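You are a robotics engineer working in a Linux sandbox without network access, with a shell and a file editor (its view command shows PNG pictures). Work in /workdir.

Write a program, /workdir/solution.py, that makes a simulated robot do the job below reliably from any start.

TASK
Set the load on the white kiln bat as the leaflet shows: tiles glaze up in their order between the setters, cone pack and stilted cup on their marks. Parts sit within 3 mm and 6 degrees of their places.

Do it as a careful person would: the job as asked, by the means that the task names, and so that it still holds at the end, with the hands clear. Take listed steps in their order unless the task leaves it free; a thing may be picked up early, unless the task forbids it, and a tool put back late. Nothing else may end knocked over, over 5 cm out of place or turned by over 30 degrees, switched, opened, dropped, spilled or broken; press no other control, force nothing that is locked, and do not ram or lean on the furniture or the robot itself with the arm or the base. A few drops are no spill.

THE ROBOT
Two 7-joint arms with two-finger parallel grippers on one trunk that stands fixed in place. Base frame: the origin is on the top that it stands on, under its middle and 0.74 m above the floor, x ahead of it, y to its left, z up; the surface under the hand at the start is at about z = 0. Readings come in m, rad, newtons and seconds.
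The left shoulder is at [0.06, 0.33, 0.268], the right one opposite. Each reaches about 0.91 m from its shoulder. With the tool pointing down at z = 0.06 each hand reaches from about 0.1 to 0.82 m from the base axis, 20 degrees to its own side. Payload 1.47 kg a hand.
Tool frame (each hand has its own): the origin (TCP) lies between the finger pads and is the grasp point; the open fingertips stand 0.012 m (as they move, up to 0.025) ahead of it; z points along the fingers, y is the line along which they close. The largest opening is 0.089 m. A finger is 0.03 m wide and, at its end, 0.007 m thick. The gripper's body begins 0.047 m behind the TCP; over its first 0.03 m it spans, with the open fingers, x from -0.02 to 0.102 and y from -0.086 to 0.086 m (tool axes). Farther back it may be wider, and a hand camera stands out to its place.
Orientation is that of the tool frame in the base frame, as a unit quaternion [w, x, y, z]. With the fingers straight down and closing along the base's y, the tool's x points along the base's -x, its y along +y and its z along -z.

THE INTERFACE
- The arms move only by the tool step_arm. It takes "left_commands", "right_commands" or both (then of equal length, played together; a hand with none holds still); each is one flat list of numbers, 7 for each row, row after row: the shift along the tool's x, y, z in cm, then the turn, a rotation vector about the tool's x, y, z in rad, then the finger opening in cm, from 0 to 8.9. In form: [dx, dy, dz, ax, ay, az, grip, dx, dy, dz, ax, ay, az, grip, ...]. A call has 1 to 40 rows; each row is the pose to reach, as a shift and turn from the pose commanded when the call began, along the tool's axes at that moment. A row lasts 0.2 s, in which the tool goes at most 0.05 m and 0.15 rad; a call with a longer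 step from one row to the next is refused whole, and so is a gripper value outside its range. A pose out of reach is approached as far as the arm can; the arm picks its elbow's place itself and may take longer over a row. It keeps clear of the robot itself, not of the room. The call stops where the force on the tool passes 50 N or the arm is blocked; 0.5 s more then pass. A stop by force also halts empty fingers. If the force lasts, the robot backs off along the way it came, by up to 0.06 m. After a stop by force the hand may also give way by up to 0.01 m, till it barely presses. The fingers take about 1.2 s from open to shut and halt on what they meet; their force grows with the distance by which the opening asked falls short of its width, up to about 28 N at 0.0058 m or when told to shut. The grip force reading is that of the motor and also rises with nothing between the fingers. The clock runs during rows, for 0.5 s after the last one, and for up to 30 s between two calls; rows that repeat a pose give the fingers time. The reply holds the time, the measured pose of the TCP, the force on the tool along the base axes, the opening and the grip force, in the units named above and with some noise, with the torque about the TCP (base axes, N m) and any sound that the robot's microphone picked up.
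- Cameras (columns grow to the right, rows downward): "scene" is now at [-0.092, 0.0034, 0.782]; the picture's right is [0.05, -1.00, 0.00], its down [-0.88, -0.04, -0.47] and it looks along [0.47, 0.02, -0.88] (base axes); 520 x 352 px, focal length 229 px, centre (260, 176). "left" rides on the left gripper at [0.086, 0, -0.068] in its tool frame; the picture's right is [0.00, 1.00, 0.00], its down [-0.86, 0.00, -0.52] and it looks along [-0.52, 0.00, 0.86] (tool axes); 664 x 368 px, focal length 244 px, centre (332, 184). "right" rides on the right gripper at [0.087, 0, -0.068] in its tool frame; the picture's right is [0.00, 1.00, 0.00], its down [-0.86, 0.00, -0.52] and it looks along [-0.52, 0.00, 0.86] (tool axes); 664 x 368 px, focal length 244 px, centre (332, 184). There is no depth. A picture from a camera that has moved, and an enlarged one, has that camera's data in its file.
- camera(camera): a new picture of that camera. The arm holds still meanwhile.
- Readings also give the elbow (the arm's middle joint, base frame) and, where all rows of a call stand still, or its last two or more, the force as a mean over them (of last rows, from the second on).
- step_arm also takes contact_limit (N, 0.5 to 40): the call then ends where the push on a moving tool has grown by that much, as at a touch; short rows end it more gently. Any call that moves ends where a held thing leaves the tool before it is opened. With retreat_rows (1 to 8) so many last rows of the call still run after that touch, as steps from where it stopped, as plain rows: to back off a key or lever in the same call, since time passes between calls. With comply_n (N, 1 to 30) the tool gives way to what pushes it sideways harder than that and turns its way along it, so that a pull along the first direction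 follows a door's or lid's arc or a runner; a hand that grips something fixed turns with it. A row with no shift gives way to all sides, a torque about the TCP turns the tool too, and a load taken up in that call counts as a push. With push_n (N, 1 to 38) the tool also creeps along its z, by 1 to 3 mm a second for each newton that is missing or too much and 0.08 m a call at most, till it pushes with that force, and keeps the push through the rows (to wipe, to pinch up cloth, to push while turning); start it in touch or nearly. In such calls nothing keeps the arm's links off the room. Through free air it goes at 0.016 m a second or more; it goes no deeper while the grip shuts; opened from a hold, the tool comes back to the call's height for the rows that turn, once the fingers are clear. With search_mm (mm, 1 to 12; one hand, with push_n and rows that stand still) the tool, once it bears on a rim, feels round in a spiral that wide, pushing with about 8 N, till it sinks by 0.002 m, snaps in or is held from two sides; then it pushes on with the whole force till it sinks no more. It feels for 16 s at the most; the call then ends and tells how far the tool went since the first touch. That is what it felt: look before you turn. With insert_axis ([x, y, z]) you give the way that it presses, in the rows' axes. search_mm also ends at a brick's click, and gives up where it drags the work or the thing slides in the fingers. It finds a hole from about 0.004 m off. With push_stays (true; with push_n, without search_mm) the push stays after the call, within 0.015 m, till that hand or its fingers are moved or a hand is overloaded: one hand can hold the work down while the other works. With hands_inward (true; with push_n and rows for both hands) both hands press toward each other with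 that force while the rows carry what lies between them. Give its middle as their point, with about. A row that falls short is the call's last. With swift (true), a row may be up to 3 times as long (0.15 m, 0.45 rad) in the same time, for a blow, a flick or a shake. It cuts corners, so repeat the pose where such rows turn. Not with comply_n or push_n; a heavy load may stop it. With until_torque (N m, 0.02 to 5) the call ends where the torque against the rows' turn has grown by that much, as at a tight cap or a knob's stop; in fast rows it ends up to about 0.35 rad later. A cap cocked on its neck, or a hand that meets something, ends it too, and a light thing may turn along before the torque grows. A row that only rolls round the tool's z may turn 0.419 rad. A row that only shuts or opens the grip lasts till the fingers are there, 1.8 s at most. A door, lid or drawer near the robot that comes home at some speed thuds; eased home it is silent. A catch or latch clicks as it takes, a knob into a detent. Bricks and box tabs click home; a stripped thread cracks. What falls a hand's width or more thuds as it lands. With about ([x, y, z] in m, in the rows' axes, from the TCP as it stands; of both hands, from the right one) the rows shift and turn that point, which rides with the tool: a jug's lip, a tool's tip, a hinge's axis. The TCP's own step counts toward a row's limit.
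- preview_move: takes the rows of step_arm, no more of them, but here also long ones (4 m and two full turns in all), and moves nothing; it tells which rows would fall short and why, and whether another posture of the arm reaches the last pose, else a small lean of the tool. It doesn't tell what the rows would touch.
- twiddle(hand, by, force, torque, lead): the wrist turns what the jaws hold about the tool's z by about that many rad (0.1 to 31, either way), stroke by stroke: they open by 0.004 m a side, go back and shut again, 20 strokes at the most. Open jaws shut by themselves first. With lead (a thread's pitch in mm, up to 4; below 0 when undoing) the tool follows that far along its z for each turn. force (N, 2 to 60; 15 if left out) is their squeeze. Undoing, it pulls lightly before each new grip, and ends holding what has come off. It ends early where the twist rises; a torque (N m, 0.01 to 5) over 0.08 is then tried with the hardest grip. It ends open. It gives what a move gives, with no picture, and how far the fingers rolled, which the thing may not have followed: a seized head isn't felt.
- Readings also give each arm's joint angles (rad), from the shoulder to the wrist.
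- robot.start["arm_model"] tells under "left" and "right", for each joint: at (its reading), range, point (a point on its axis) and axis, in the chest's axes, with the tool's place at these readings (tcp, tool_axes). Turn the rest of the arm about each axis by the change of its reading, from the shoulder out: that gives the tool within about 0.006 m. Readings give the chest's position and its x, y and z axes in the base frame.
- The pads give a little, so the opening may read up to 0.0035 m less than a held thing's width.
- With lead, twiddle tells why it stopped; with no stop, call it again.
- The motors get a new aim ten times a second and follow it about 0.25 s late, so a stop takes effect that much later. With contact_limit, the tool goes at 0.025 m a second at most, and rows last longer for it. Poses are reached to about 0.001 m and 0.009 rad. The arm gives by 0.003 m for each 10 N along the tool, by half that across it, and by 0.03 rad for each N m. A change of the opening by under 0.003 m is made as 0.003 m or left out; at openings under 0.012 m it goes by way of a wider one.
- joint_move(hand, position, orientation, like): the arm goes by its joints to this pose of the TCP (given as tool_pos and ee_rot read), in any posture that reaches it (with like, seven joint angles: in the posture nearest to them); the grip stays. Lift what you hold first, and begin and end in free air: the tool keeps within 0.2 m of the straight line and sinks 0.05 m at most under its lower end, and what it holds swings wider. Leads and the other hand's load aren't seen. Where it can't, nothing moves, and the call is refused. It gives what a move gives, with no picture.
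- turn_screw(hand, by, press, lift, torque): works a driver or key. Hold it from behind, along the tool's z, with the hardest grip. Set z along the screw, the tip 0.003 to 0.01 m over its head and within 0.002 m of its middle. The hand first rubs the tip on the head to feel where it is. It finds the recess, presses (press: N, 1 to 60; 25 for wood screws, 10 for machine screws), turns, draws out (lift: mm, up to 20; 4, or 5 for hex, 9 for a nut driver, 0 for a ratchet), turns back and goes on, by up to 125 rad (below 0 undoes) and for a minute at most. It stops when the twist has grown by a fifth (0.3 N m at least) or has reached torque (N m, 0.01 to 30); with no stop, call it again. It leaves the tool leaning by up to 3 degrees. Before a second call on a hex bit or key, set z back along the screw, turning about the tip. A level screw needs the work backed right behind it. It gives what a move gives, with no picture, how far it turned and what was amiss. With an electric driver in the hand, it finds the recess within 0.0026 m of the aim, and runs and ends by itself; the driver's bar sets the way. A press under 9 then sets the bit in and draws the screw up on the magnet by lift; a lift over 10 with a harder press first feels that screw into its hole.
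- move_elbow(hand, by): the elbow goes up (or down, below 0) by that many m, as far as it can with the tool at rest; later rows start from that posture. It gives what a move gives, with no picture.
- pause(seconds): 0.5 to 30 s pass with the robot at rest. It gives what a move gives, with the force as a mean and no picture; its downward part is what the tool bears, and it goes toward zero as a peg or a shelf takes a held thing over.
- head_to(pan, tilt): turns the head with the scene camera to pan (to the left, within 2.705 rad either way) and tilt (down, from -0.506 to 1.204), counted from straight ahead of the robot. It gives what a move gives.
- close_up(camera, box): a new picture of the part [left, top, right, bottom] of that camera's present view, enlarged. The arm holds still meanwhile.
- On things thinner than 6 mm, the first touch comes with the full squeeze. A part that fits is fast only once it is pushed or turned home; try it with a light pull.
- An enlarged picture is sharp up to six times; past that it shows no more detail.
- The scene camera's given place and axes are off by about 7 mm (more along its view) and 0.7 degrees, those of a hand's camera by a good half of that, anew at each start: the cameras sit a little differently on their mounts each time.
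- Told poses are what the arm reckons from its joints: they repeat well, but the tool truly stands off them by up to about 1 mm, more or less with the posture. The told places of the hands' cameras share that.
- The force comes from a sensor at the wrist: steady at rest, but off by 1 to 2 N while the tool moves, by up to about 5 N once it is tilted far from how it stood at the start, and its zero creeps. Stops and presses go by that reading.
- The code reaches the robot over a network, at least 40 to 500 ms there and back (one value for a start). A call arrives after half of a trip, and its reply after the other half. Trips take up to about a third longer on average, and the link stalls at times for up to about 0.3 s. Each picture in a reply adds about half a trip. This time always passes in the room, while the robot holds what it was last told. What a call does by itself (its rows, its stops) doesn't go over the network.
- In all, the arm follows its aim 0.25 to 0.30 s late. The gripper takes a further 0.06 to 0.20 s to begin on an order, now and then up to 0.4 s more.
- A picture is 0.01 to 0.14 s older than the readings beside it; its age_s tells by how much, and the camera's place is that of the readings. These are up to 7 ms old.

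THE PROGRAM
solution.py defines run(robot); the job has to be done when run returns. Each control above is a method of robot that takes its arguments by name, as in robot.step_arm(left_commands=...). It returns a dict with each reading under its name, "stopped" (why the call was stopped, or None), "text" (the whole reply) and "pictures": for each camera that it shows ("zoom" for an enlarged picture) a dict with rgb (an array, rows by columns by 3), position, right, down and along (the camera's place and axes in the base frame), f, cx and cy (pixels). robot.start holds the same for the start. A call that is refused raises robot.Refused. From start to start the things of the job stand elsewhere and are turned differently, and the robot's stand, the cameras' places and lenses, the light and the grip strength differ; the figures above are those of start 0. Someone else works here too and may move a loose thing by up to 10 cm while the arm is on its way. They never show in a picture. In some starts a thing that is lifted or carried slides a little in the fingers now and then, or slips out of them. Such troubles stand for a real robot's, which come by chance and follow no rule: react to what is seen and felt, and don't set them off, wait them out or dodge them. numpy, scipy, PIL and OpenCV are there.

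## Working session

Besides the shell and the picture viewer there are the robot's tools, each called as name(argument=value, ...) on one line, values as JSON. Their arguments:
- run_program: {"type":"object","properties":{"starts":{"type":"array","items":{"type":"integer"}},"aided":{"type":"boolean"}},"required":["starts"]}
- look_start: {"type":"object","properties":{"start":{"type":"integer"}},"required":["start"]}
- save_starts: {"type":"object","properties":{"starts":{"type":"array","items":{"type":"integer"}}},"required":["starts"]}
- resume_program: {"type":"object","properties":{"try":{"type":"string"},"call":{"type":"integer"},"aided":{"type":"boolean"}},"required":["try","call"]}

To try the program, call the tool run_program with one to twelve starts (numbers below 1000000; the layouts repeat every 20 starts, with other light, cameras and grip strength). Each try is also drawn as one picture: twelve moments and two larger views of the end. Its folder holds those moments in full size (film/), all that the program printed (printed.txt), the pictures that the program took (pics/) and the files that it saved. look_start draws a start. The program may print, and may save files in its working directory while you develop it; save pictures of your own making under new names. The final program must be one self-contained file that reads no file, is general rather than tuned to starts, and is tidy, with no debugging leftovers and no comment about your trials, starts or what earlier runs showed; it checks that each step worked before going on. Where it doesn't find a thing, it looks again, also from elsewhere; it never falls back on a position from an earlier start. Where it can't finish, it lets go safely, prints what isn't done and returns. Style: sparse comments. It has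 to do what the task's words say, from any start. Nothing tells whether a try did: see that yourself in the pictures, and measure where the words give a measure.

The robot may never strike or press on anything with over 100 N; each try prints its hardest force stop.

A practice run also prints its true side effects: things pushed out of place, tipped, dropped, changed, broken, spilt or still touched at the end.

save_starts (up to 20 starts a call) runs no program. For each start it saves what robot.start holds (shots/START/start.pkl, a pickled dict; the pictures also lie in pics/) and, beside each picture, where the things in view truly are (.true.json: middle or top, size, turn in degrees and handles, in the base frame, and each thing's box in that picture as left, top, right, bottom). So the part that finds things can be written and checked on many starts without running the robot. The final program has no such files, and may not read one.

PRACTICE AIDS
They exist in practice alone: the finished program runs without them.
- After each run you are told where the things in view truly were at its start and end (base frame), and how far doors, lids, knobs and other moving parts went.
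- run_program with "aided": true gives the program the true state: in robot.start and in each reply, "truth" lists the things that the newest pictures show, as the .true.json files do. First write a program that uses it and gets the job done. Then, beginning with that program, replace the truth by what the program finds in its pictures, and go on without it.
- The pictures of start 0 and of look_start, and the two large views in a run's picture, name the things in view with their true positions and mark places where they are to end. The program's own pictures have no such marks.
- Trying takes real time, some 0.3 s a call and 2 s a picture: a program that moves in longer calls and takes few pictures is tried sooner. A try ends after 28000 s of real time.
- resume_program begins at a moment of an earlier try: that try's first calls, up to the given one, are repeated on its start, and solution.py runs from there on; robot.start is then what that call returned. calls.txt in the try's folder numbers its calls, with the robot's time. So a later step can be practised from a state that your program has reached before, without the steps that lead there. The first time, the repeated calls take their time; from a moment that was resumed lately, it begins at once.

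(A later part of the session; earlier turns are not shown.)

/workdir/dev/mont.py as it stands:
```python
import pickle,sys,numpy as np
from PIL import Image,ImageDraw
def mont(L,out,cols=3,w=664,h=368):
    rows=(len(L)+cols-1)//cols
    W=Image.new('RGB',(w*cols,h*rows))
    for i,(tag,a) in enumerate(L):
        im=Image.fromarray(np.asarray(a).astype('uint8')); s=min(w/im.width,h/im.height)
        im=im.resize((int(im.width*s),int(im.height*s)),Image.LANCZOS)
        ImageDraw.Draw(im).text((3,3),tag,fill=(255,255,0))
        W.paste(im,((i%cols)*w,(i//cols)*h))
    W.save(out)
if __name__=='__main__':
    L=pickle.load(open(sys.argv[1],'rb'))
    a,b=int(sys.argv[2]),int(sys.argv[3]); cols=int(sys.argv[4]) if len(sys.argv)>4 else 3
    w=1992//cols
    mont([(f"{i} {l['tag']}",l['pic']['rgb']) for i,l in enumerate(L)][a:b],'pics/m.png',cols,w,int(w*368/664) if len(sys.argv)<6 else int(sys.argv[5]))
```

```bash
cd /workdir; ls -la . dev runs; cat dev/p1_geom.py dev/p2_parts.py
```

```text
.:
total 84
drwxr-xr-x  7 agent agent  4096 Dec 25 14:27 .
drwxr-xr-x 22 root  root   4096 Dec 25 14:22 ..
drwxr-xr-x  2 agent agent  4096 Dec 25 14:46 dev
-rw-r--r--  1 agent agent  1160 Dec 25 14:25 lay.py
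-rw-r--r--  1 agent agent 23668 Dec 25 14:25 lay.txt
drwxr-xr-x  2 agent agent  4096 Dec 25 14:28 pics
drwxr-xr-x  9 agent agent  4096 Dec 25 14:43 runs
drwxr-xr-x 22 agent agent  4096 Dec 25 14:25 shots
-rw-r--r--  1 agent agent 27953 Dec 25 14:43 solution.py
drwxr-xr-x  3 agent agent  4096 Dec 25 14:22 start0

dev:
total 88
drwxr-xr-x 2 agent agent 4096 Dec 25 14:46 .
drwxr-xr-x 7 agent agent 4096 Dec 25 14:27 ..
-rw-r--r-- 1 agent agent 1601 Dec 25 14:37 col.py
-rw-r--r-- 1 agent agent 1522 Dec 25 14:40 dbg.py
-rw-r--r-- 1 agent agent 1352 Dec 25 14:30 kin.py
-rw-r--r-- 1 agent agent 2442 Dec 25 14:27 lib0.py
-rw-r--r-- 1 agent agent 3252 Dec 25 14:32 lib1.py
-rw-r--r-- 1 agent agent 1749 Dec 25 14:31 meas.py
-rw-r--r-- 1 agent agent 1027 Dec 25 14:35 meas2.py
-rw-r--r-- 1 agent agent  812 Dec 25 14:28 mont.py
-rw-r--r-- 1 agent agent 3359 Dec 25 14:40 p1_geom.py
-rw-r--r-- 1 agent agent 6507 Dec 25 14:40 p2_parts.py
-rw-r--r-- 1 agent agent 9350 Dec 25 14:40 p3_vision.py
-rw-r--r-- 1 agent agent 6347 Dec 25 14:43 p4_arm.py
-rw-r--r-- 1 agent agent  516 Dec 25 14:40 t1.py
-rw-r--r-- 1 agent agent  922 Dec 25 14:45 t2.py
-rw-r--r-- 1 agent agent 2550 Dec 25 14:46 t3.py
-rw-r--r-- 1 agent agent 2390 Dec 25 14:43 x_collect.py

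runs:
total 36
drwxr-xr-x 9 agent agent 4096 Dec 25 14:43 .
drwxr-xr-x 7 agent agent 4096 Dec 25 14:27 ..
drwxr-xr-x 3 agent agent 4096 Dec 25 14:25 002_start1
drwxr-xr-x 4 agent agent 4096 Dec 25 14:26 003_start0
drwxr-xr-x 4 agent agent 4096 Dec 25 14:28 004_start0
drwxr-xr-x 4 agent agent 4096 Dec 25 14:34 005_start0
drwxr-xr-x 4 agent agent 4096 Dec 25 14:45 006_start18
drwxr-xr-x 4 agent agent 4096 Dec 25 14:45 006_start4
drwxr-xr-x 4 agent agent 4096 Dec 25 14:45 006_start7
"""Sets a test firing load on the kiln bat, in the order of the leaflet."""
import itertools

import cv2
import numpy as np
from scipy.optimize import least_squares
from scipy.spatial.transform import Rotation

MM = 1e-3
DEG = np.pi / 180
inv = np.linalg.inv
norm = np.linalg.norm


# ---------------------------------------------------------------- geometry

def rot(v):
    return cv2.Rodrigues(np.array(v, float))[0]


def rotvec(R):
    return Rotation.from_matrix(R[:3, :3]).as_rotvec()


def frame(p=(0, 0, 0), R=None):
    T = np.eye(4)
    T[:3, 3] = p
    if R is not None:
        T[:3, :3] = R
    return T


def flat(x, y, z, yaw=0.0):
    return frame((x, y, z), rot((0, 0, yaw)))


def twist(v):
    return frame(v[:3], rot(v[3:]))


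def untwist(T):
    return np.r_[T[:3, 3], rotvec(T)]


def lifted(T, dz):
    return frame((0, 0, dz)) @ T


def apply(T, points):
    return np.asarray(points) @ T[:3, :3].T + T[:3, 3]


def yaw_of(T):
    return np.arctan2(T[1, 0] - T[2, 2] * T[0, 1], T[0, 0] + T[2, 2] * T[1, 1])


def tilt_of(T):
    return np.arccos(np.clip(T[2, 2], -1, 1))


def levelled(T, z=None):
    return flat(T[0, 3], T[1, 3], T[2, 3] if z is None else z, yaw_of(T))


def wrap(a, period=2 * np.pi):
    return (a + period / 2) % period - period / 2


def apart(A, B):
    return norm(A[:2, 3] - B[:2, 3])


def ring(r, z, x=0, y=0, n=32, phase=0.0):
    """Points of a level circle; given in mm, returned in m, as in the next two."""
    a = phase + np.arange(n) * 2 * np.pi / n
    return np.c_[x + r * np.cos(a), y + r * np.sin(a), np.full(n, z)] * MM


def grid(xs, ys, zs):
    return np.array(list(itertools.product(xs, ys, zs)), float) * MM


def slab(hx, hy, z0, z1, r, x=0):
    """Hull points of a box with rounded edges."""
    ball = np.array([d for d in itertools.product((0, 0.5, 1), repeat=3) if max(d) == 1])
    ball /= norm(ball, axis=1)[:, None]
    half = np.array([hx, hy, (z1 - z0) / 2]) - r
    corners = [np.array(s) * (half + r * ball) for s in itertools.product((-1, 1), repeat=3)]
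    return (np.vstack(corners) + (x, 0, (z0 + z1) / 2)) * MM


def box(x0, x1, y0, y1, z0, z1, yaw=0.0):
    low, high = np.array([x0, y0, z0]) * MM, np.array([x1, y1, z1]) * MM
    return flat(0, 0, 0, yaw) @ frame((low + high) / 2), abs(high - low) / 2


def posed(T, boxes):
    return [(T @ B, half) for B, half in boxes]


def clearance(points, boxes):
    """Least distance from the points to the boxes, below zero inside."""
    least = 1.0
    for B, half in boxes:
        q = abs((points - B[:3, 3]) @ B[:3, :3]) - half
        least = min(least, (norm(np.maximum(q, 0), axis=1) + np.minimum(q.max(1), 0)).min())
    return least


def surface(boxes, step=6 * MM):
    clouds = []
    for B, half in boxes:
        axes = [np.linspace(-h, h, int(2 * h / step) + 2) for h in half]
        P = np.stack(np.meshgrid(*axes), -1).reshape(-1, 3)
        clouds.append(apply(B, P[(abs(P) > half - 1e-6).any(1)]))
    return np.vstack(clouds)


def hidden(eye, points, boxes):
    out = np.zeros(len(points), bool)
    for B, half in boxes:
        o = (eye - B[:3, 3]) @ B[:3, :3]
        d = (points - eye) @ B[:3, :3] + 1e-12
        a, b = (-half - o) / d, (half - o) / d
        near, far = np.minimum(a, b).max(1), np.maximum(a, b).min(1)
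        out |= (near < far) & (far > 0) & (near < 0.985)
    return out


# ---------------------------------------------------------------- the things

BOARD_TOP = 12 * MM
RAIL_TOP = 20 * MM
BAT_TOP = 28 * MM
TIER = 36 * MM
STILT_HEIGHT = 15 * MM
STACK_X, CONES_AT, CUP_AT = -55, (68, 36), (68, -24)
POSTS = list(itertools.product((-45, 45), (-36, 36)))
GLAZES = ('blue', 'yellow', 'green', 'pink')

# log(red / green), log(blue / green)
NEUTRAL = np.array([0.10, -0.18])
CHROMA = {'blue': (-0.28, 0.23), 'yellow': (0.24, -1.01), 'green': (-0.36, -0.53),
          'pink': (0.52, -0.04), 'teal': (-0.42, -0.14), 'red': (0.70, -0.40)}


class Outline:
    """A convex shape whose silhouette is an edge with more of `cue` inside it."""

    def __init__(self, points, cue, keep=None, main=True):
        self.points, self.cue, self.keep, self.main = points, cue, keep, main


class Part:
    """Origin under the middle, z up. Probes are (cue, points, wanted) for the coarse search."""

    def __init__(self, name, fold, height, outlines, probes, boxes, rest,
                 width=0.0, hold=(0, 0, 0), blinds=()):
        self.name, self.fold, self.height, self.rest = name, fold, height, rest
        self.outlines, self.probes, self.boxes, self.blinds = outlines, probes, boxes, list(blinds)
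        self.width, self.hold = width, np.array(hold) * MM
        self.cloud = surface(boxes)
        self.radius = norm(self.cloud[:, :2], axis=1).max()


def make_bat():
    holes = [(STACK_X + x, y) for x, y in POSTS]
    mark = grid((CONES_AT[0] - 32.8, CONES_AT[0] + 32.8), (CONES_AT[1] - 15.3, CONES_AT[1] + 15.3), (0,))
    outlines = [Outline(grid((-125, 125), (-68, 68), (-16, 0)), 'light', lambda P: P[:, 2] > -1e-5),
                Outline(ring(30.8, 0, *CUP_AT, n=48), 'line'), Outline(mark, 'line')]
    outlines += [Outline(ring(5.5, 0, *h), 'dark') for h in holes]
    inside = np.vstack([grid(range(-119, 120, 34), (-62, 62), (0,)), grid((-119, 119, 15), (-20, 20), (0,))])
    outside = np.vstack([grid(range(-119, 120, 34), (-78, 76), (0,)), grid((-134, 134), (-50, 0, 50), (0,))])
    marks = np.vstack([ring(30.8, 0, *CUP_AT, n=12), grid((45, 68, 91), (20.7, 51.3), (0,))])
    probes = [('white', inside, True), ('white', outside, False), ('trace', marks, True)]
    return Part('kiln bat', 1, 0.0, outlines, probes, [box(-125, 125, -68, 68, -16, 0)], (BAT_TOP,))


def make_tile(glaze):
    probes = [(glaze, grid((-20, 0, 20), (-20, 0, 20), (12,)), True),
              (glaze, np.vstack([grid((-31, 31), (-20, 0, 20), (10,)), grid((-20, 0, 20), (-31, 31), (10,))]), False)]
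    return Part(glaze + ' tile', 4, 12 * MM, [Outline(slab(25, 25, 4.5, 12, 1.2), glaze)], probes,
                [box(-25, 25, -25, 25, 0, 12)], (RAIL_TOP, BOARD_TOP), 50 * MM, (0, 0, 2))


def make_setter():
    outlines = [Outline(ring(5.5, 36, *p), 'dark') for p in POSTS]
    outlines += [Outline(np.vstack([ring(9.5, 36, *p), ring(9.5, 1, *p)]), 'any',
                         lambda P: (P[:, 2] > 35 * MM) & (abs(P[:, 1]) > 31 * MM), False) for p in POSTS]
    outlines += [Outline(slab(52, 25, 24, 36, 1.2), 'any', lambda P: abs(P[:, 0]) < 30 * MM, False),
                 Outline(slab(52, 27, 24, 36, 1.2), 'any', lambda P: abs(P[:, 1]) < 21 * MM, False)]
    probes = [('spot', ring(1.5, 36, *p, n=3), True) for p in POSTS]
    plate = grid((-42, -15, 15, 42), (-15, 15), (36,))
    probes += [('tan', plate, True), ('spot', plate, False)]
    boxes = [box(-52, 52, -25, 25, 24, 36), box(-31, 31, -20, 20, 36, 39)]
    boxes += [box(x - 9.5, x + 9.5, y - 9.5, y + 9.5, 0, 36) for x, y in POSTS]
    return Part('setter', 2, 39 * MM, outlines, probes, boxes, (BOARD_TOP + 6 * MM,), 50 * MM, (0, 0, 19))


def make_cones():
    outlines = [Outline(slab(28, 11, 0, 16, 3), 'red')]
    blinds = []
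    for x in (-18, 0, 18):
        cone = np.vstack([ring(7.7, 16, x, n=3, phase=90 * DEG), ring(2, 58, x, n=3, phase=90 * DEG)])
        outlines.append(Outline(cone, 'any', main=False))
        blinds += [box(x - w, x + w, -0.6 * w, 1.15 * w, z, z + 10.5)
                   for z, w in ((16, 6.7), (26.5, 5.5), (37, 4.3), (47.5, 3.1))]
    rim = np.vstack([grid((-24, -9, 9, 24), (-8, 8), (14,))])
    around = np.vstack([grid((-20, 0, 20), (-20, 20), (8,)), grid((-37, 37), (0,), (8,))])
    return Part('cone pack', 1, 58 * MM, outlines, [('red', rim, True), ('red', around, False)],
                [box(-28, 28, -11, 11, 0, 16)] + blinds, (BOARD_TOP,), 22 * MM, (0, 0, 2.5), blinds)


def make_stilt():
    outlines, probes, boxes = [], [], []
    for a in (90 * DEG, 210 * DEG, 330 * DEG):
        x, y = 17 * np.cos(a), 17 * np.sin(a)
        outlines.append(Outline(np.vstack([ring(3.5, 10, x, y), ring(1.4, 15, x, y)]), 'dark'))
        outlines.append(Outline(apply(flat(0, 0, 0, a), slab(13, 5.5, 0, 10, 1.5, 13)), 'any',
                                lambda P: (norm(P[:, :2], axis=1) > 13 * MM) & (P[:, 2] > 6 * MM), False))
        probes.append(('spot', ring(0.7, 12, x, y, n=3), True))
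        boxes.append(box(0, 26, -5.5, 5.5, 0, 15, a))
    probes += [('tan', ring(5, 10, n=6), True), ('spot', ring(5, 10, n=6), False)]
    return Part('stilt', 3, STILT_HEIGHT, outlines, probes, boxes, (BOARD_TOP,), 41 * MM, (0, 5.5, 1.8))


def make_cup():
    wall = np.vstack([ring(r, z, n=48) for r, z in ((23, 0), (26.3, 13), (26.3, 47), (24.8, 48))])
    outlines = [Outline(wall, 'teal'), Outline(ring(23, 47.5, n=48), 'any', main=False)]
    probes = [('teal', ring(24.5, 48, n=12), True), ('teal', ring(36, 36, n=12), False)]
    boxes = [box(-24.5, 24.5, -11, 11, 0, 48, a * DEG) for a in (0, 45, 90, 135)]
    return Part('cup', 0, 48 * MM, outlines, probes, boxes, (BOARD_TOP,), 51 * MM, (0, 0, 26))


BAT, SETTER, CONES, STILT, CUP = make_bat(), make_setter(), make_cones(), make_stilt(), make_cup()
TILES = {glaze: make_tile(glaze) for glaze in GLAZES}


def tip_reach(gap):
    """How far the fingertips stand ahead of the TCP at this opening."""
    return np.sqrt(0.055 ** 2 - (gap / 2 - 0.009) ** 2) - 0.030


def finger_boxes(gap):
    g, t = gap / 2 / MM, tip_reach(gap) / MM
    layers = ((15, 0, 6.5, 0, 8), (15, 0, 12, 8, 43), (15, 0, 20, 43, 52),
              (15, 0, 28, 52, 60), (15, 0, 38, 60, 68), (12, 0, 46, 68, 95))
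    return [box(-w, w, s * (g + a), s * (g + b), t - high, t - low)
            for s in (-1, 1) for w, a, b, low, high in layers]


BODY = [box(-24, 32, -55, 55, -85, -45), box(-38, 38, -55, 55, -230, -85),
        box(-61, -38, -22, 22, -135, -88), box(32, 104, -24, 24, -130, -47)]
BODY_CLOUD = surface(BODY, 12 * MM)
```

```bash
cd /workdir; cat dev/p3_vision.py dev/p4_arm.py
```

```text
# ---------------------------------------------------------------- vision

LEVEL = np.array([0.02, 0.02, 1e-5, 1e-5, 1e-5, 0.5])
ANY_HEIGHT = np.array([0.02, 0.02, 0.02, 1e-5, 1e-5, 0.5])
LOOSE = np.array([0.02, 0.02, 0.02, 0.1, 0.1, 0.5])


def chroma(rgb):
    log = np.log(rgb + 3)
    return np.stack([log[..., 0] - log[..., 1], log[..., 2] - log[..., 1]], -1)


def brightness(rgb):
    return np.log(rgb.mean(-1) + 8)


def likeness(rgb, colour):
    d = np.array(CHROMA[colour]) - NEUTRAL
    w = (chroma(rgb) - NEUTRAL) / (d @ d)
    along, across = w @ d, abs(w @ np.array([-d[1], d[0]]))
    return np.clip(np.minimum(along, 1) - 1.1 * across / np.maximum(along, 1), 0, 1)


def sample(image, uv):
    uv = (uv - 0.5).astype(np.float32)
    return cv2.remap(image, uv[..., 0], uv[..., 1], cv2.INTER_LINEAR, borderMode=cv2.BORDER_REPLICATE)


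class View:
    def __init__(self, pic, fix=np.eye(4), blinds=()):
        axes = Rotation.from_matrix(np.column_stack([pic['right'], pic['down'], pic['along']]))
        self.told = frame(pic['position'], axes.as_matrix())
        self.T = self.told @ fix
        self.rgb = cv2.GaussianBlur(np.asarray(pic['rgb'], np.float32), (0, 0), 0.8)
        self.f, self.centre = pic['f'], np.array([pic['cx'], pic['cy']])
        self.size = np.array(self.rgb.shape[1::-1])
        self.blinds = list(blinds)

    @property
    def eye(self):
        return self.T[:3, 3]

    def project(self, points):
        c = (points - self.eye) @ self.T[:3, :3]
        return self.centre + self.f * c[..., :2] / np.maximum(c[..., 2:], 1e-3)

    def on_plane(self, uv, z):
        ray = self.T[:3, :3] @ np.r_[(np.asarray(uv) - self.centre) / self.f, 1]
        return self.eye + ray * (z - self.eye[2]) / ray[2]

    def shows(self, uv, margin=2):
        return ((uv > margin) & (uv < self.size - margin)).all(-1)

    def pixel(self, T):
        """Size of a pixel at that pose, in m."""
        return max((T[:3, 3] - self.eye) @ self.T[:3, 2], 0.03) / self.f

    def plan(self, xs, ys, z):
        """The picture laid on the level plane at height z, and where it is valid."""
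        points = np.stack(np.broadcast_arrays(xs[:, None], ys[None, :], z), -1)
        uv = self.project(points)
        return sample(self.rgb, uv), self.shows(uv)


def cue_map(rgb, valid, cue, cell):
    if cue in CHROMA:
        return np.clip(likeness(rgb, cue) * 1.6 - 0.2, 0, 1)
    light, ab = brightness(rgb), chroma(rgb)
    warmth = ab[..., 0] - ab[..., 1]
    if cue == 'tan':
        return np.clip((warmth - 0.40) / 0.1, 0, 1) * np.clip((1.0 - warmth) / 0.1, 0, 1)
    if cue == 'white':
        dim = np.percentile(light[valid], 75) - 0.45 if valid.any() else 0
        return np.clip((0.48 - warmth) / 0.1, 0, 1) * np.clip((light - dim) / 0.2, 0, 1)
    size, depth = (15 * MM, 0.6) if cue == 'spot' else (6 * MM, 0.12)
    disc = cv2.getStructuringElement(cv2.MORPH_ELLIPSE, (int(size / cell) | 1,) * 2)
    dip = np.clip(cv2.morphologyEx(light, cv2.MORPH_BLACKHAT, disc) / depth, 0, 1)
    return dip if cue == 'spot' else cv2.dilate(dip, np.ones((3, 3)))


def search(view, part, z, area, count=4):
    """Rough level poses of the part at height z within area (x0, x1, y0, y1), best first."""
    cell = 2 * MM if part is BAT else 1.5 * MM
    pad = int((part.radius + 0.025) / cell)
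    nx, ny = int((area[1] - area[0]) / cell), int((area[3] - area[2]) / cell)
    xs, ys = area[0] + np.arange(-pad, nx + pad) * cell, area[2] + np.arange(-pad, ny + pad) * cell
    maps = []
    for cue, points, wanted in part.probes:
        rgb, valid = view.plan(xs, ys, z + points[0, 2])
        value = cue_map(rgb, valid, cue, cell)
        maps.append(np.where(valid, value if wanted else 1 - value, 0.3).astype(np.float32))
    span = 2 * np.pi / (2 if part is CONES else part.fold) if part.fold else 1e-3
    best, best_yaw = np.zeros((nx, ny), np.float32), np.zeros((nx, ny), np.float32)
    for yaw in np.arange(0, span, min(2.2 * cell / part.radius, 8 * DEG)):
        score = np.ones_like(best)
        for (_, points, _), value in zip(part.probes, maps):
            shifts = np.rint(apply(flat(0, 0, 0, yaw), points)[:, :2] / cell).astype(int) + pad
            score *= 0.1 + 0.9 / len(shifts) * sum(value[i:i + nx, j:j + ny] for i, j in shifts)
        best_yaw[score > best] = yaw
        np.maximum(best, score, out=best)
    poses = []
    for _ in range(count):
        i, j = np.unravel_index(best.argmax(), best.shape)
        if best[i, j] < 0.12:
            break
        poses.append(flat(xs[i + pad], ys[j + pad], z, best_yaw[i, j]))
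        cv2.circle(best, (int(j), int(i)), int(0.015 / cell), 0, -1)
    return poses


def silhouette(view, outline, T, spacing):
    """Model points along the outline's silhouette, with their outward normals in the picture."""
    uv = view.project(apply(T, outline.points))
    hull = cv2.convexHull(uv.astype(np.float32), returnPoints=False).ravel()
    after = np.roll(hull, -1)
    side = uv[after] - uv[hull]
    length = norm(side, axis=1) + 1e-9
    ends = np.cumsum(length)
    n = int(np.clip(ends[-1] / spacing, 10, 160))
    at = (np.arange(n) + 0.5) * ends[-1] / n
    k = np.searchsorted(ends, at)
    back = ((ends[k] - at) / length[k])[:, None]
    P = outline.points[hull[k]] * back + outline.points[after[k]] * (1 - back)
    normals = side[k, ::-1] * (1, -1) / length[k, None]
    normals *= np.sign(((uv[hull[k]] - uv[hull].mean(0)) * normals).sum(1))[:, None]
    keep = outline.keep(P) if outline.keep else slice(None)
    return P[keep], normals[keep]


def find_edges(view, uv, normals, cue, reach, line_width):
    """Offset (px) of the best edge along each normal, and how sure it is (0 to 1)."""
    steps = np.arange(-int(reach) - 8, int(reach) + 9)
    at = uv[:, None] + normals[:, None] * steps[None, :, None]
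    sideways = normals[:, None, ::-1] * (1, -1)
    rgb = sum(sample(view.rgb, at + k * sideways) for k in (-1, 0, 1)) / 3

    def shifted(a, k):
        return np.roll(a, -k, axis=1)

    def drop(a):
        return (shifted(a, -2) + shifted(a, -3) - shifted(a, 2) - shifted(a, 3)) / 2

    light = brightness(rgb)
    sharp = norm(shifted(rgb, 1) - shifted(rgb, -1), axis=-1)
    if cue == 'line':
        k = int(np.clip(line_width / 2 + 2, 2, 6))
        sure = (np.minimum(shifted(light, k), shifted(light, -k)) - light) / 0.15
        sharp = -cv2.GaussianBlur(rgb.mean(-1), (0, 1), max(line_width / 3, 0.3))
    elif cue in CHROMA:
        sure = drop(likeness(rgb, cue)) / 0.45
    elif cue == 'any':
        sure = np.minimum(norm(drop(np.log(rgb + 8)), axis=-1), 2 * sharp / (rgb.mean(-1) + 8)) / 0.3
    else:
        sure = drop(light) / (0.25 if cue == 'light' else -0.4)
    peak = (sharp >= shifted(sharp, 1)) & (sharp > shifted(sharp, -1)) & (abs(steps) <= reach)
    merit = np.where(peak, np.clip(sure, 0, 1.3) * np.exp(-0.8 * (steps / reach) ** 2), 0)
    rows, k = np.arange(len(uv)), np.clip(merit.argmax(1), 1, len(steps) - 2)
    a, b, c = sharp[rows, k - 1], sharp[rows, k], sharp[rows, k + 1]
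    offset = steps[k] + np.clip(0.5 * (a - c) / np.minimum(a - 2 * b + c, -1e-6), -1, 1)
    return offset, np.where(merit[rows, k] > 0.1, np.clip(sure[rows, k], 0, 1), 0)


def match(view, part, T, reach, blinds, main_only):
    found = []
    pixel = view.pixel(T)
    for outline in part.outlines:
        if main_only and not outline.main:
            continue
        P, normals = silhouette(view, outline, T, max(3, 1.2 * MM / pixel))
        X = apply(T, P)
        uv = view.project(X)
        own = posed(T, part.blinds) if outline.main else []
        ok = view.shows(uv, 4) & ~hidden(view.eye, X, view.blinds + list(blinds) + own)
        if ok.any():
            offset, sure = find_edges(view, uv[ok], normals[ok], outline.cue, reach, 1.2 * MM / pixel)
            edge = uv[ok] + normals[ok] * offset[:, None]
            found.append((P[ok], normals[ok], edge, sure, np.full(ok.sum(), outline.main)))
    return [np.concatenate(column) for column in zip(*found)]


def fit(view, part, T, give=LEVEL, reach=5 * MM, blinds=()):
    """Pulls the pose onto the picture's edges; gives it with the share of edges that agree."""
    start, pixel = T, view.pixel(T)
    stiffness = 1 / np.asarray(give) ** 2
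    if not part.fold:
        stiffness = np.r_[stiffness[:5], 1e10]
    tight = max(0.45 * MM / pixel, 1.0)
    for stage in (1, 1, 0.6, 0.35, 0.2, 0, 0):
        span = max(stage * reach / pixel, 2 * tight)
        found = match(view, part, T, span, blinds, stage > 0.5)
        if not found or len(found[0]) < 12:
            return T, 0.0
        P, normals, edge, sure, main = found

        def misfit(pose):
            return ((view.project(apply(pose, P)) - edge) * normals).sum(1)

        for soft in (span / 2, span / 3, span / 4):
            r = misfit(T)
            J = np.stack([(misfit(T @ twist(e * 1e-6)) - r) / 1e-6 for e in np.eye(6)], 1)
            w = sure * np.where(main, 1, 0.5) / (1 + (r / soft) ** 2) ** 2 / (2 * tight) ** 2
            H = J.T @ (J * w[:, None]) + np.diag(stiffness)
            T = T @ twist(-np.linalg.solve(H, J.T @ (w * r) + stiffness * untwist(inv(start) @ T)))
    agree = (abs(misfit(T)) < tight) * np.clip(2 * sure, 0, 1)
    if main.sum() < 12:
        return T, 0.0
    return T, 0.75 * agree[main].mean() + 0.25 * agree.mean()


# ---------------------------------------------------------------- the robot

POINT_DOWN = frame(R=np.diag([1.0, -1.0, -1.0]))
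OPEN = 0.089


def hand_pose(x, y, z, heading, lean=0.0):
    """Fingers down; heading is the side that the hand's camera is on."""
    return flat(x, y, z, heading) @ POINT_DOWN @ frame(R=rot((0, lean, 0)))


class Camera:
    def __init__(self, robot, name):
        self.robot, self.name = robot, name
        self.pic = robot.start['pictures'][name]
        self.fix = np.eye(4)

    def blinds(self):
        return []

    def whole(self):
        self.pic = self.robot.camera(camera=self.name)['pictures'][self.name]
        return View(self.pic, self.fix, self.blinds())

    def expected(self):
        return View(self.pic, self.fix)

    def around(self, points):
        """An enlarged picture that holds these points."""
        full = self.expected()
        uv = np.clip(full.project(points), 0, full.size)
        low, high = uv.min(0), uv.max(0)
        half = np.clip(((high - low) / full.size).max(), 1 / 5, 1) * full.size / 2
        if half[0] > 0.45 * full.size[0]:
            return self.whole()
        middle = np.clip((low + high) / 2, half, full.size - half)
        corners = [int(round(c)) for c in np.r_[middle - half, middle + half]]
        reply = self.robot.close_up(camera=self.name, box=corners)
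        return View(reply['pictures']['zoom'], self.fix, self.blinds())


class Arm(Camera):
    def __init__(self, robot, name):
        super().__init__(robot, name)
        self.reading = robot.start
        self.side = 1 if name == 'left' else -1
        self.shoulder = (np.array(robot.start['arm_model'][name]['point'][0])
                         + robot.start['chest position'])[:2]
        self.aim, self.opening = self.pose, self.gap
        self.mount = inv(self.pose) @ View(self.pic).told
        self.calibrated = self.parked = False

    def read(self, key):
        return np.array(self.reading[f'{self.name}_{key}'])

    @property
    def pose(self):
        return frame(self.read('tool_pos'), Rotation.from_quat(np.roll(self.read('ee_rot'), -1)).as_matrix())

    @property
    def gap(self):
        return float(self.read('finger_gap'))

    def pose_in(self, view):
        return view.told @ inv(self.mount)

    def blinds(self):
        return posed(self.pose, finger_boxes(self.gap) + BODY[:1])

    def expected(self):
        view = View(self.pic)
        view.T = self.pose @ self.mount @ self.fix
        return view

    def polar(self, T):
        """Distance and bearing from the shoulder, and the wrist's turn from its middle."""
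        d = T[:2, 3] - self.shoulder
        bearing = np.arctan2(d[1], d[0])
        return np.array([norm(d), bearing, wrap(yaw_of(T) - bearing)])

    def sweep(self, A, B, step, turn):
        """Poses from A to B round the shoulder; the wrist never passes its end stop."""
        a, b = self.polar(A), self.polar(B)
        if A is self.aim and abs(a[2]) > 2.6:
            a[2] = wrap(a[2] - self.side * self.read('joint angles')[6]) + self.side * self.read('joint angles')[6]
        lean_a, lean_b = (rot((0, 0, -yaw_of(T))) @ T[:3, :3] for T in (A, B))
        lean = rotvec(lean_b @ lean_a.T)
        d = b - a
        length = norm([d[0], max(a[0], b[0]) * d[1], B[2, 3] - A[2, 3]])
        n = int(np.ceil(max(length / step, (abs(d[1] + d[2]) + norm(lean)) / turn, 1)))
        eased = np.cumsum([0.3, 0.7] + [1] * (n - 1) + [0.7, 0.3] if n > 1 else [0.5, 0.5])
        poses = []
        for t in eased / eased[-1]:
            r, bearing, wrist = a + d * t
            xy = self.shoulder + r * np.array([np.cos(bearing), np.sin(bearing)])
            poses.append(frame([*xy, A[2, 3] + (B[2, 3] - A[2, 3]) * t],
                               rot((0, 0, bearing + wrist)) @ rot(lean * t) @ lean_a))
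        return poses

    def play(self, poses, **options):
        """Runs through the poses; gives why the arm stopped, or None."""
        while poses:
            rows = []
            for T in poses[:40]:
                v = untwist(inv(self.aim) @ T)
                if rows and norm(v[3:]) > 2.8:
                    break
                rows.append([*(v[:3] * 100), *v[3:], min(self.opening, OPEN) * 100])
            commands = {self.name + '_commands': [round(float(x), 5) for row in rows for x in row]}
            self.reading = self.robot.step_arm(**commands, **options)
            self.aim, poses = poses[len(rows) - 1], poses[len(rows):]
            self.parked = False
            lag = untwist(inv(self.aim) @ self.pose)
            if norm(lag[3:]) > 0.025:
                self.aim = self.pose
            elif self.reading['stopped'] or norm(lag[:3]) > 2.5 * MM:
                self.aim = frame(self.pose[:3, 3], self.aim[:3, :3])
            if self.reading['stopped']:
                return self.reading['stopped']
            if norm(lag[:3]) > 10 * MM or norm(lag[3:]) > 0.06:
                return 'fell short'
        return None

    def move(self, *stations, step=0.035, turn=0.12, **options):
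        poses, T = [], self.aim
        for station in stations:
            if norm(untwist(inv(T) @ station)) > 1e-4:
                poses += self.sweep(T, station, step, turn)
                T = station
        return self.play(poses + [T], **options)

    def jaws(self, opening):
        self.opening = opening
        return self.play([self.aim] * 2)

    def parking(self):
        x, y = self.shoulder + 0.38 * np.array([np.cos(0.7), self.side * np.sin(0.7)])
        return hand_pose(x, y, 0.32, self.side * -0.9)


def calibrate(arm, shots):
    """The camera's true seat on the hand, from (view, bat pose) pairs taken round the bat."""
    in_camera = [(view.told, inv(view.T) @ T) for view, T in shots]

    def misfit(v):
        fix, bat = twist(v[:6]), flat(*v[6:])
        rows = [untwist(inv(bat) @ told @ fix @ C) / ([0.6 * MM] * 3 + [0.25 * DEG] * 2 + [0.15 * DEG])
                for told, C in in_camera]
        prior = v[:6] / ([5 * MM] * 3 + [0.6 * DEG] * 3)
        return np.concatenate(rows + [prior, [(v[8] - BAT_TOP) / (0.7 * MM)]])

    T = shots[0][1]
    result = least_squares(misfit, np.r_[np.zeros(6), T[:3, 3], yaw_of(T)], loss='soft_l1', x_scale=1e-3)
    arm.fix, arm.calibrated = twist(result.x[:6]), True
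    return flat(*result.x[6:])
```

```bash
cd /workdir; cat dev/x_collect.py dev/dbg.py dev/t3.py dev/t2.py
```

```text
import pickle
LOG=[]
def keep(tag,arm,view):
    LOG.append(dict(tag=tag,hand=arm.name,view=dict(vars(view),rgb=None),pic=view.src,pose=arm.pose,gap=arm.gap,mount=arm.mount,q=arm.read('joint angles')))
_V=View.__init__
def _i(self,pic,*a,**k):
    _V(self,pic,*a,**k); self.src=pic
View.__init__=_i
def say(tag,arm,T,why):
    e=untwist(inv(T)@arm.pose)
    print(arm.reading['time_s'],tag,arm.name,why,np.round(e[:3]*1e3,1),np.round(e[3:],3),arm.read('joint angles'),arm.read('elbow'))
def run(robot):
    arms={n:Arm(robot,n) for n in('left','right')}
    truth=robot.start['truth']
    for a in arms.values():
        T=a.parking(); say('park',a,T,a.move(T))
    sc=Camera(robot,'scene')
    for tag,pts in [('all',grid((100,600),(-450,580),(20,))),('L',grid((130,530),(20,560),(20,))),('R',grid((130,530),(-420,120),(20,))),('leaf',np.vstack([grid((450,),(-330,400),(0,)),grid((680,),(-330,400),(250,))]))]:
        LOG.append(dict(tag='scene '+tag,hand='scene',pic=sc.around(pts).src))
    b=[t for t in truth if 'bat' in t['name']][0]
    B=flat(*b['centre'][:2],BAT_TOP,b['yaw']*DEG)
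    for a in arms.values():
        bearing=a.polar(B)[1]
        for w,h,lean in [(-1.9,0.16,0),(-1.0,0.13,0),(0,0.15,0),(1.0,0.13,0),(1.9,0.16,0),(1.6,0.2,0.35),(-1.6,0.2,0.35),(0,0.2,0.35)][::-a.side]:
            T=hand_pose(B[0,3],B[1,3],h,bearing+w)@frame((-0.035+0.1*lean,0,0),rot((0,lean,0)))
            say('cal',a,T,a.move(T))
            keep('cal',a,a.around(apply(B,grid((-135,135),(-78,78),(0,)))))
        for t in truth:
            n=t['name']
            p=SETTER if 'setter' in n else CONES if 'cone' in n else STILT if 'stilt' in n else CUP if 'cup' in n else TILES[n.split()[0]] if 'unfired tile' in n else None
            if p is None: continue
            P=flat(*t['centre'][:2],t['foot_top_z'][0],t['yaw']*DEG)
            if min(arms.values(),key=lambda k:k.polar(P)[0]) is not a: continue
            for hd in (-a.side*1.57,0.0 if P[0,3]<0.33 else a.side*1.0):
                T=hand_pose(P[0,3],P[1,3],0.125,hd)
                say(n,a,T,a.move(lifted(T,0.02),T))
                keep(n,a,a.around(apply(P,grid((-10-p.radius*1e3,10+p.radius*1e3),(-10-p.radius*1e3,10+p.radius*1e3),(0,p.height*1e3)))))
                LOG[-1]['truth']=t
        T=a.parking(); say('park',a,T,a.move(lifted(a.aim,0.1),T))
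    pickle.dump(dict(log=LOG,truth=truth),open('log.pkl','wb'))
import sys,pickle,json,glob,os,time
sys.path.insert(0,'/workdir/dev')
exec(''.join(open(f).read() for f in sorted(glob.glob('/workdir/dev/p[0-9]_*.py'))))
from mont import mont
np.set_printoptions(precision=2,suppress=True,linewidth=200)
def show(T): return f"({T[0,3]*1e3:.1f},{T[1,3]*1e3:.1f},{T[2,3]*1e3:.1f}) yaw {yaw_of(T)/DEG:.1f} tilt {tilt_of(T)/DEG:.1f}"
def draw(view,part,T,blinds=(),im=None,s=2):
    if im is None: im=cv2.resize(np.clip(view.rgb,0,255).astype('uint8'),None,fx=s,fy=s,interpolation=cv2.INTER_CUBIC)
    tight=max(0.45*MM/view.pixel(T),1.0)
    f=match(view,part,T,2*tight,blinds,False)
    if not f: return im
    P,n,e,sure,main=f; uv=view.project(apply(T,P)); r=((uv-e)*n).sum(1)
    for a,rr,su in zip(uv,r,sure):
        cv2.circle(im,(int(a[0]*s*16-8),int(a[1]*s*16-8)),20,(0,255,0) if abs(rr)<tight and su>.3 else (255,0,0),-1,cv2.LINE_AA,4)
    return im
def partof(n):
    if 'bat' in n: return BAT
    if 'setter' in n: return SETTER
    if 'unfired tile' in n: return TILES[n.split()[0]]
    if 'cone' in n: return CONES
    if 'stilt' in n: return STILT
    if 'cup' in n: return CUP
def truepose(t):
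    p=partof(t['name'])
    if p is None: return None,None
    z=t['foot_top_z'][0]+{BAT:0.016,SETTER:0.006}.get(p,0)
    T=flat(t['centre'][0],t['centre'][1],z,t['yaw']*DEG)
    if p is STILT: T=T@frame((0,-0.004,0))
    return p,T
def loadpic(path):
    from PIL import Image
    d=json.load(open(path[:-4]+'.json')); d['rgb']=np.array(Image.open(path).convert('RGB')); return d
exec(open('/workdir/dev/dbg.py').read())
from collections import defaultdict
class A: pass
G=defaultdict(list); Z=defaultdict(list)
def acc(v,p,T):
    px=v.pixel(T)
    for k,o in enumerate(p.outlines):
        P,n=silhouette(v,o,T,max(3,1.2*MM/px)); X=apply(T,P); uv=v.project(X)
        ok=v.shows(uv,4)&~hidden(v.eye,X,v.blinds+(posed(T,p.blinds) if o.main else []))
        if not ok.any(): continue
        P,n,uv,X=P[ok],n[ok],uv[ok],X[ok]
        off,sure=find_edges(v,uv,n,o.cue,max(2.0*MM/px,3),1.2*MM/px)
        d=((X-v.eye)@v.T[:3,2])/v.f
        n3=np.c_[n,np.zeros(len(n))]@v.T[:3,:3].T@T[:3,:3]
        for Pi,ni,oi,si,di in zip(P,n3,off,sure,d):
            if si<0.4: continue
            ax=int(abs(ni[1])>abs(ni[0])); 
            if p is BAT: key=(k if k<3 else 3+(k-3)//2,'xy'[ax]+'+-'[int(ni[ax]<0)])
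            elif p is SETTER: key=(k//4 if k<8 else k,round(Pi[2]*1e3/6)*6, ('xy'[ax]+('o' if ni[ax]*Pi[ax]>0 else 'i')))
            elif p is CUP: key=(k,round(Pi[2]*1e3/6)*6,'far' if (T[:3,:3]@ni)[:2]@(T[:2,3]-v.eye[:2])>0 else 'near')
            elif p is STILT: key=(k%2,round(Pi[2]*1e3/4)*4,'out' if ni[:2]@Pi[:2]>0.7*norm(Pi[:2])*norm(ni[:2]) else 'in' if ni[:2]@Pi[:2]<-0.7*norm(Pi[:2])*norm(ni[:2]) else 'side')
            elif p is CONES: key=(min(k,1),round(Pi[2]*1e3/14)*14,'xy'[ax])
            else: key=(round(Pi[2]*1e3/6)*6,)
            G[(p.name.split()[-1],)+key].append(oi*di*1e3)
for s in (18,7,4):
    D=pickle.load(open(f'runs/006_start{s}/log.pkl','rb')); L=D['log']
    B=[truepose(t)[1] for t in D['truth'] if 'bat' in t['name']][0]
    for h in ('left','right'):
        shots=[]
        for l in L:
            if l['tag']=='cal' and l['hand']==h:
                v=View(l['pic'],blinds=l['view']['blinds']); T,q=fit(v,BAT,B,LOOSE,8*MM); shots.append((v,T)); acc(v,BAT,T)
        a=A(); Bf=calibrate(a,shots)
        for v,T in shots: Z['battilt'].append(untwist(inv(Bf)@v.told@a.fix@inv(v.T)@T)*[1e3,1e3,1e3,57.3,57.3,57.3])
        for l in L:
            if 'truth' in l and l['hand']==h:
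                p,T0=truepose(l['truth']); v=View(l['pic'],a.fix,l['view']['blinds'])
                T,q=fit(v,p,T0,LEVEL); acc(v,p,T)
                T2,q2=fit(v,p,T,LOOSE); e=untwist(inv(T0)@T)
                Z[p.name.split()[-1]].append([e[0]*1e3,e[1]*1e3,e[5]/DEG,(T2[2,3]-T0[2,3])*1e3,tilt_of(T2)/DEG,q])
for k in sorted(G,key=str):
    if len(G[k])>40: print(k,len(G[k]),round(np.median(G[k]),2),end=' | ')
print()
for k,v in Z.items(): print(k,np.mean(v,0),np.std(v,0),np.min(v,0)[-1].round(2))
exec(open('/workdir/dev/dbg.py').read())
class A: pass
for s in (18,7,4):
    D=pickle.load(open(f'runs/006_start{s}/log.pkl','rb')); L=D['log']
    B=[truepose(t)[1] for t in D['truth'] if 'bat' in t['name']][0]
    for h in ('left','right'):
        shots=[]
        for l in L:
            if l['tag']=='cal' and l['hand']==h:
                v=View(l['pic'],blinds=l['view']['blinds']); T,q=fit(v,BAT,B,LOOSE,8*MM); shots.append((v,T,q))
        a=A(); Bf=calibrate(a,[x[:2] for x in shots])
        print(s,h,'fix',untwist(a.fix)*[1e3,1e3,1e3,57.3,57.3,57.3],show(Bf),'true',show(B))
        if s==18:
          for v,T,q in shots: print('     ',round(q,2),untwist(inv(Bf)@v.told@a.fix@inv(v.T)@T)*[1e3,1e3,1e3,57.3,57.3,57.3])
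        for sub in ([0,2,4],[0,2,4,7],[1,3,5,6]):
            b=A(); Bs=calibrate(b,[shots[i][:2] for i in sub]); print('   sub',sub,untwist(inv(a.fix)@b.fix)*[1e3,1e3,1e3,57.3,57.3,57.3])
```

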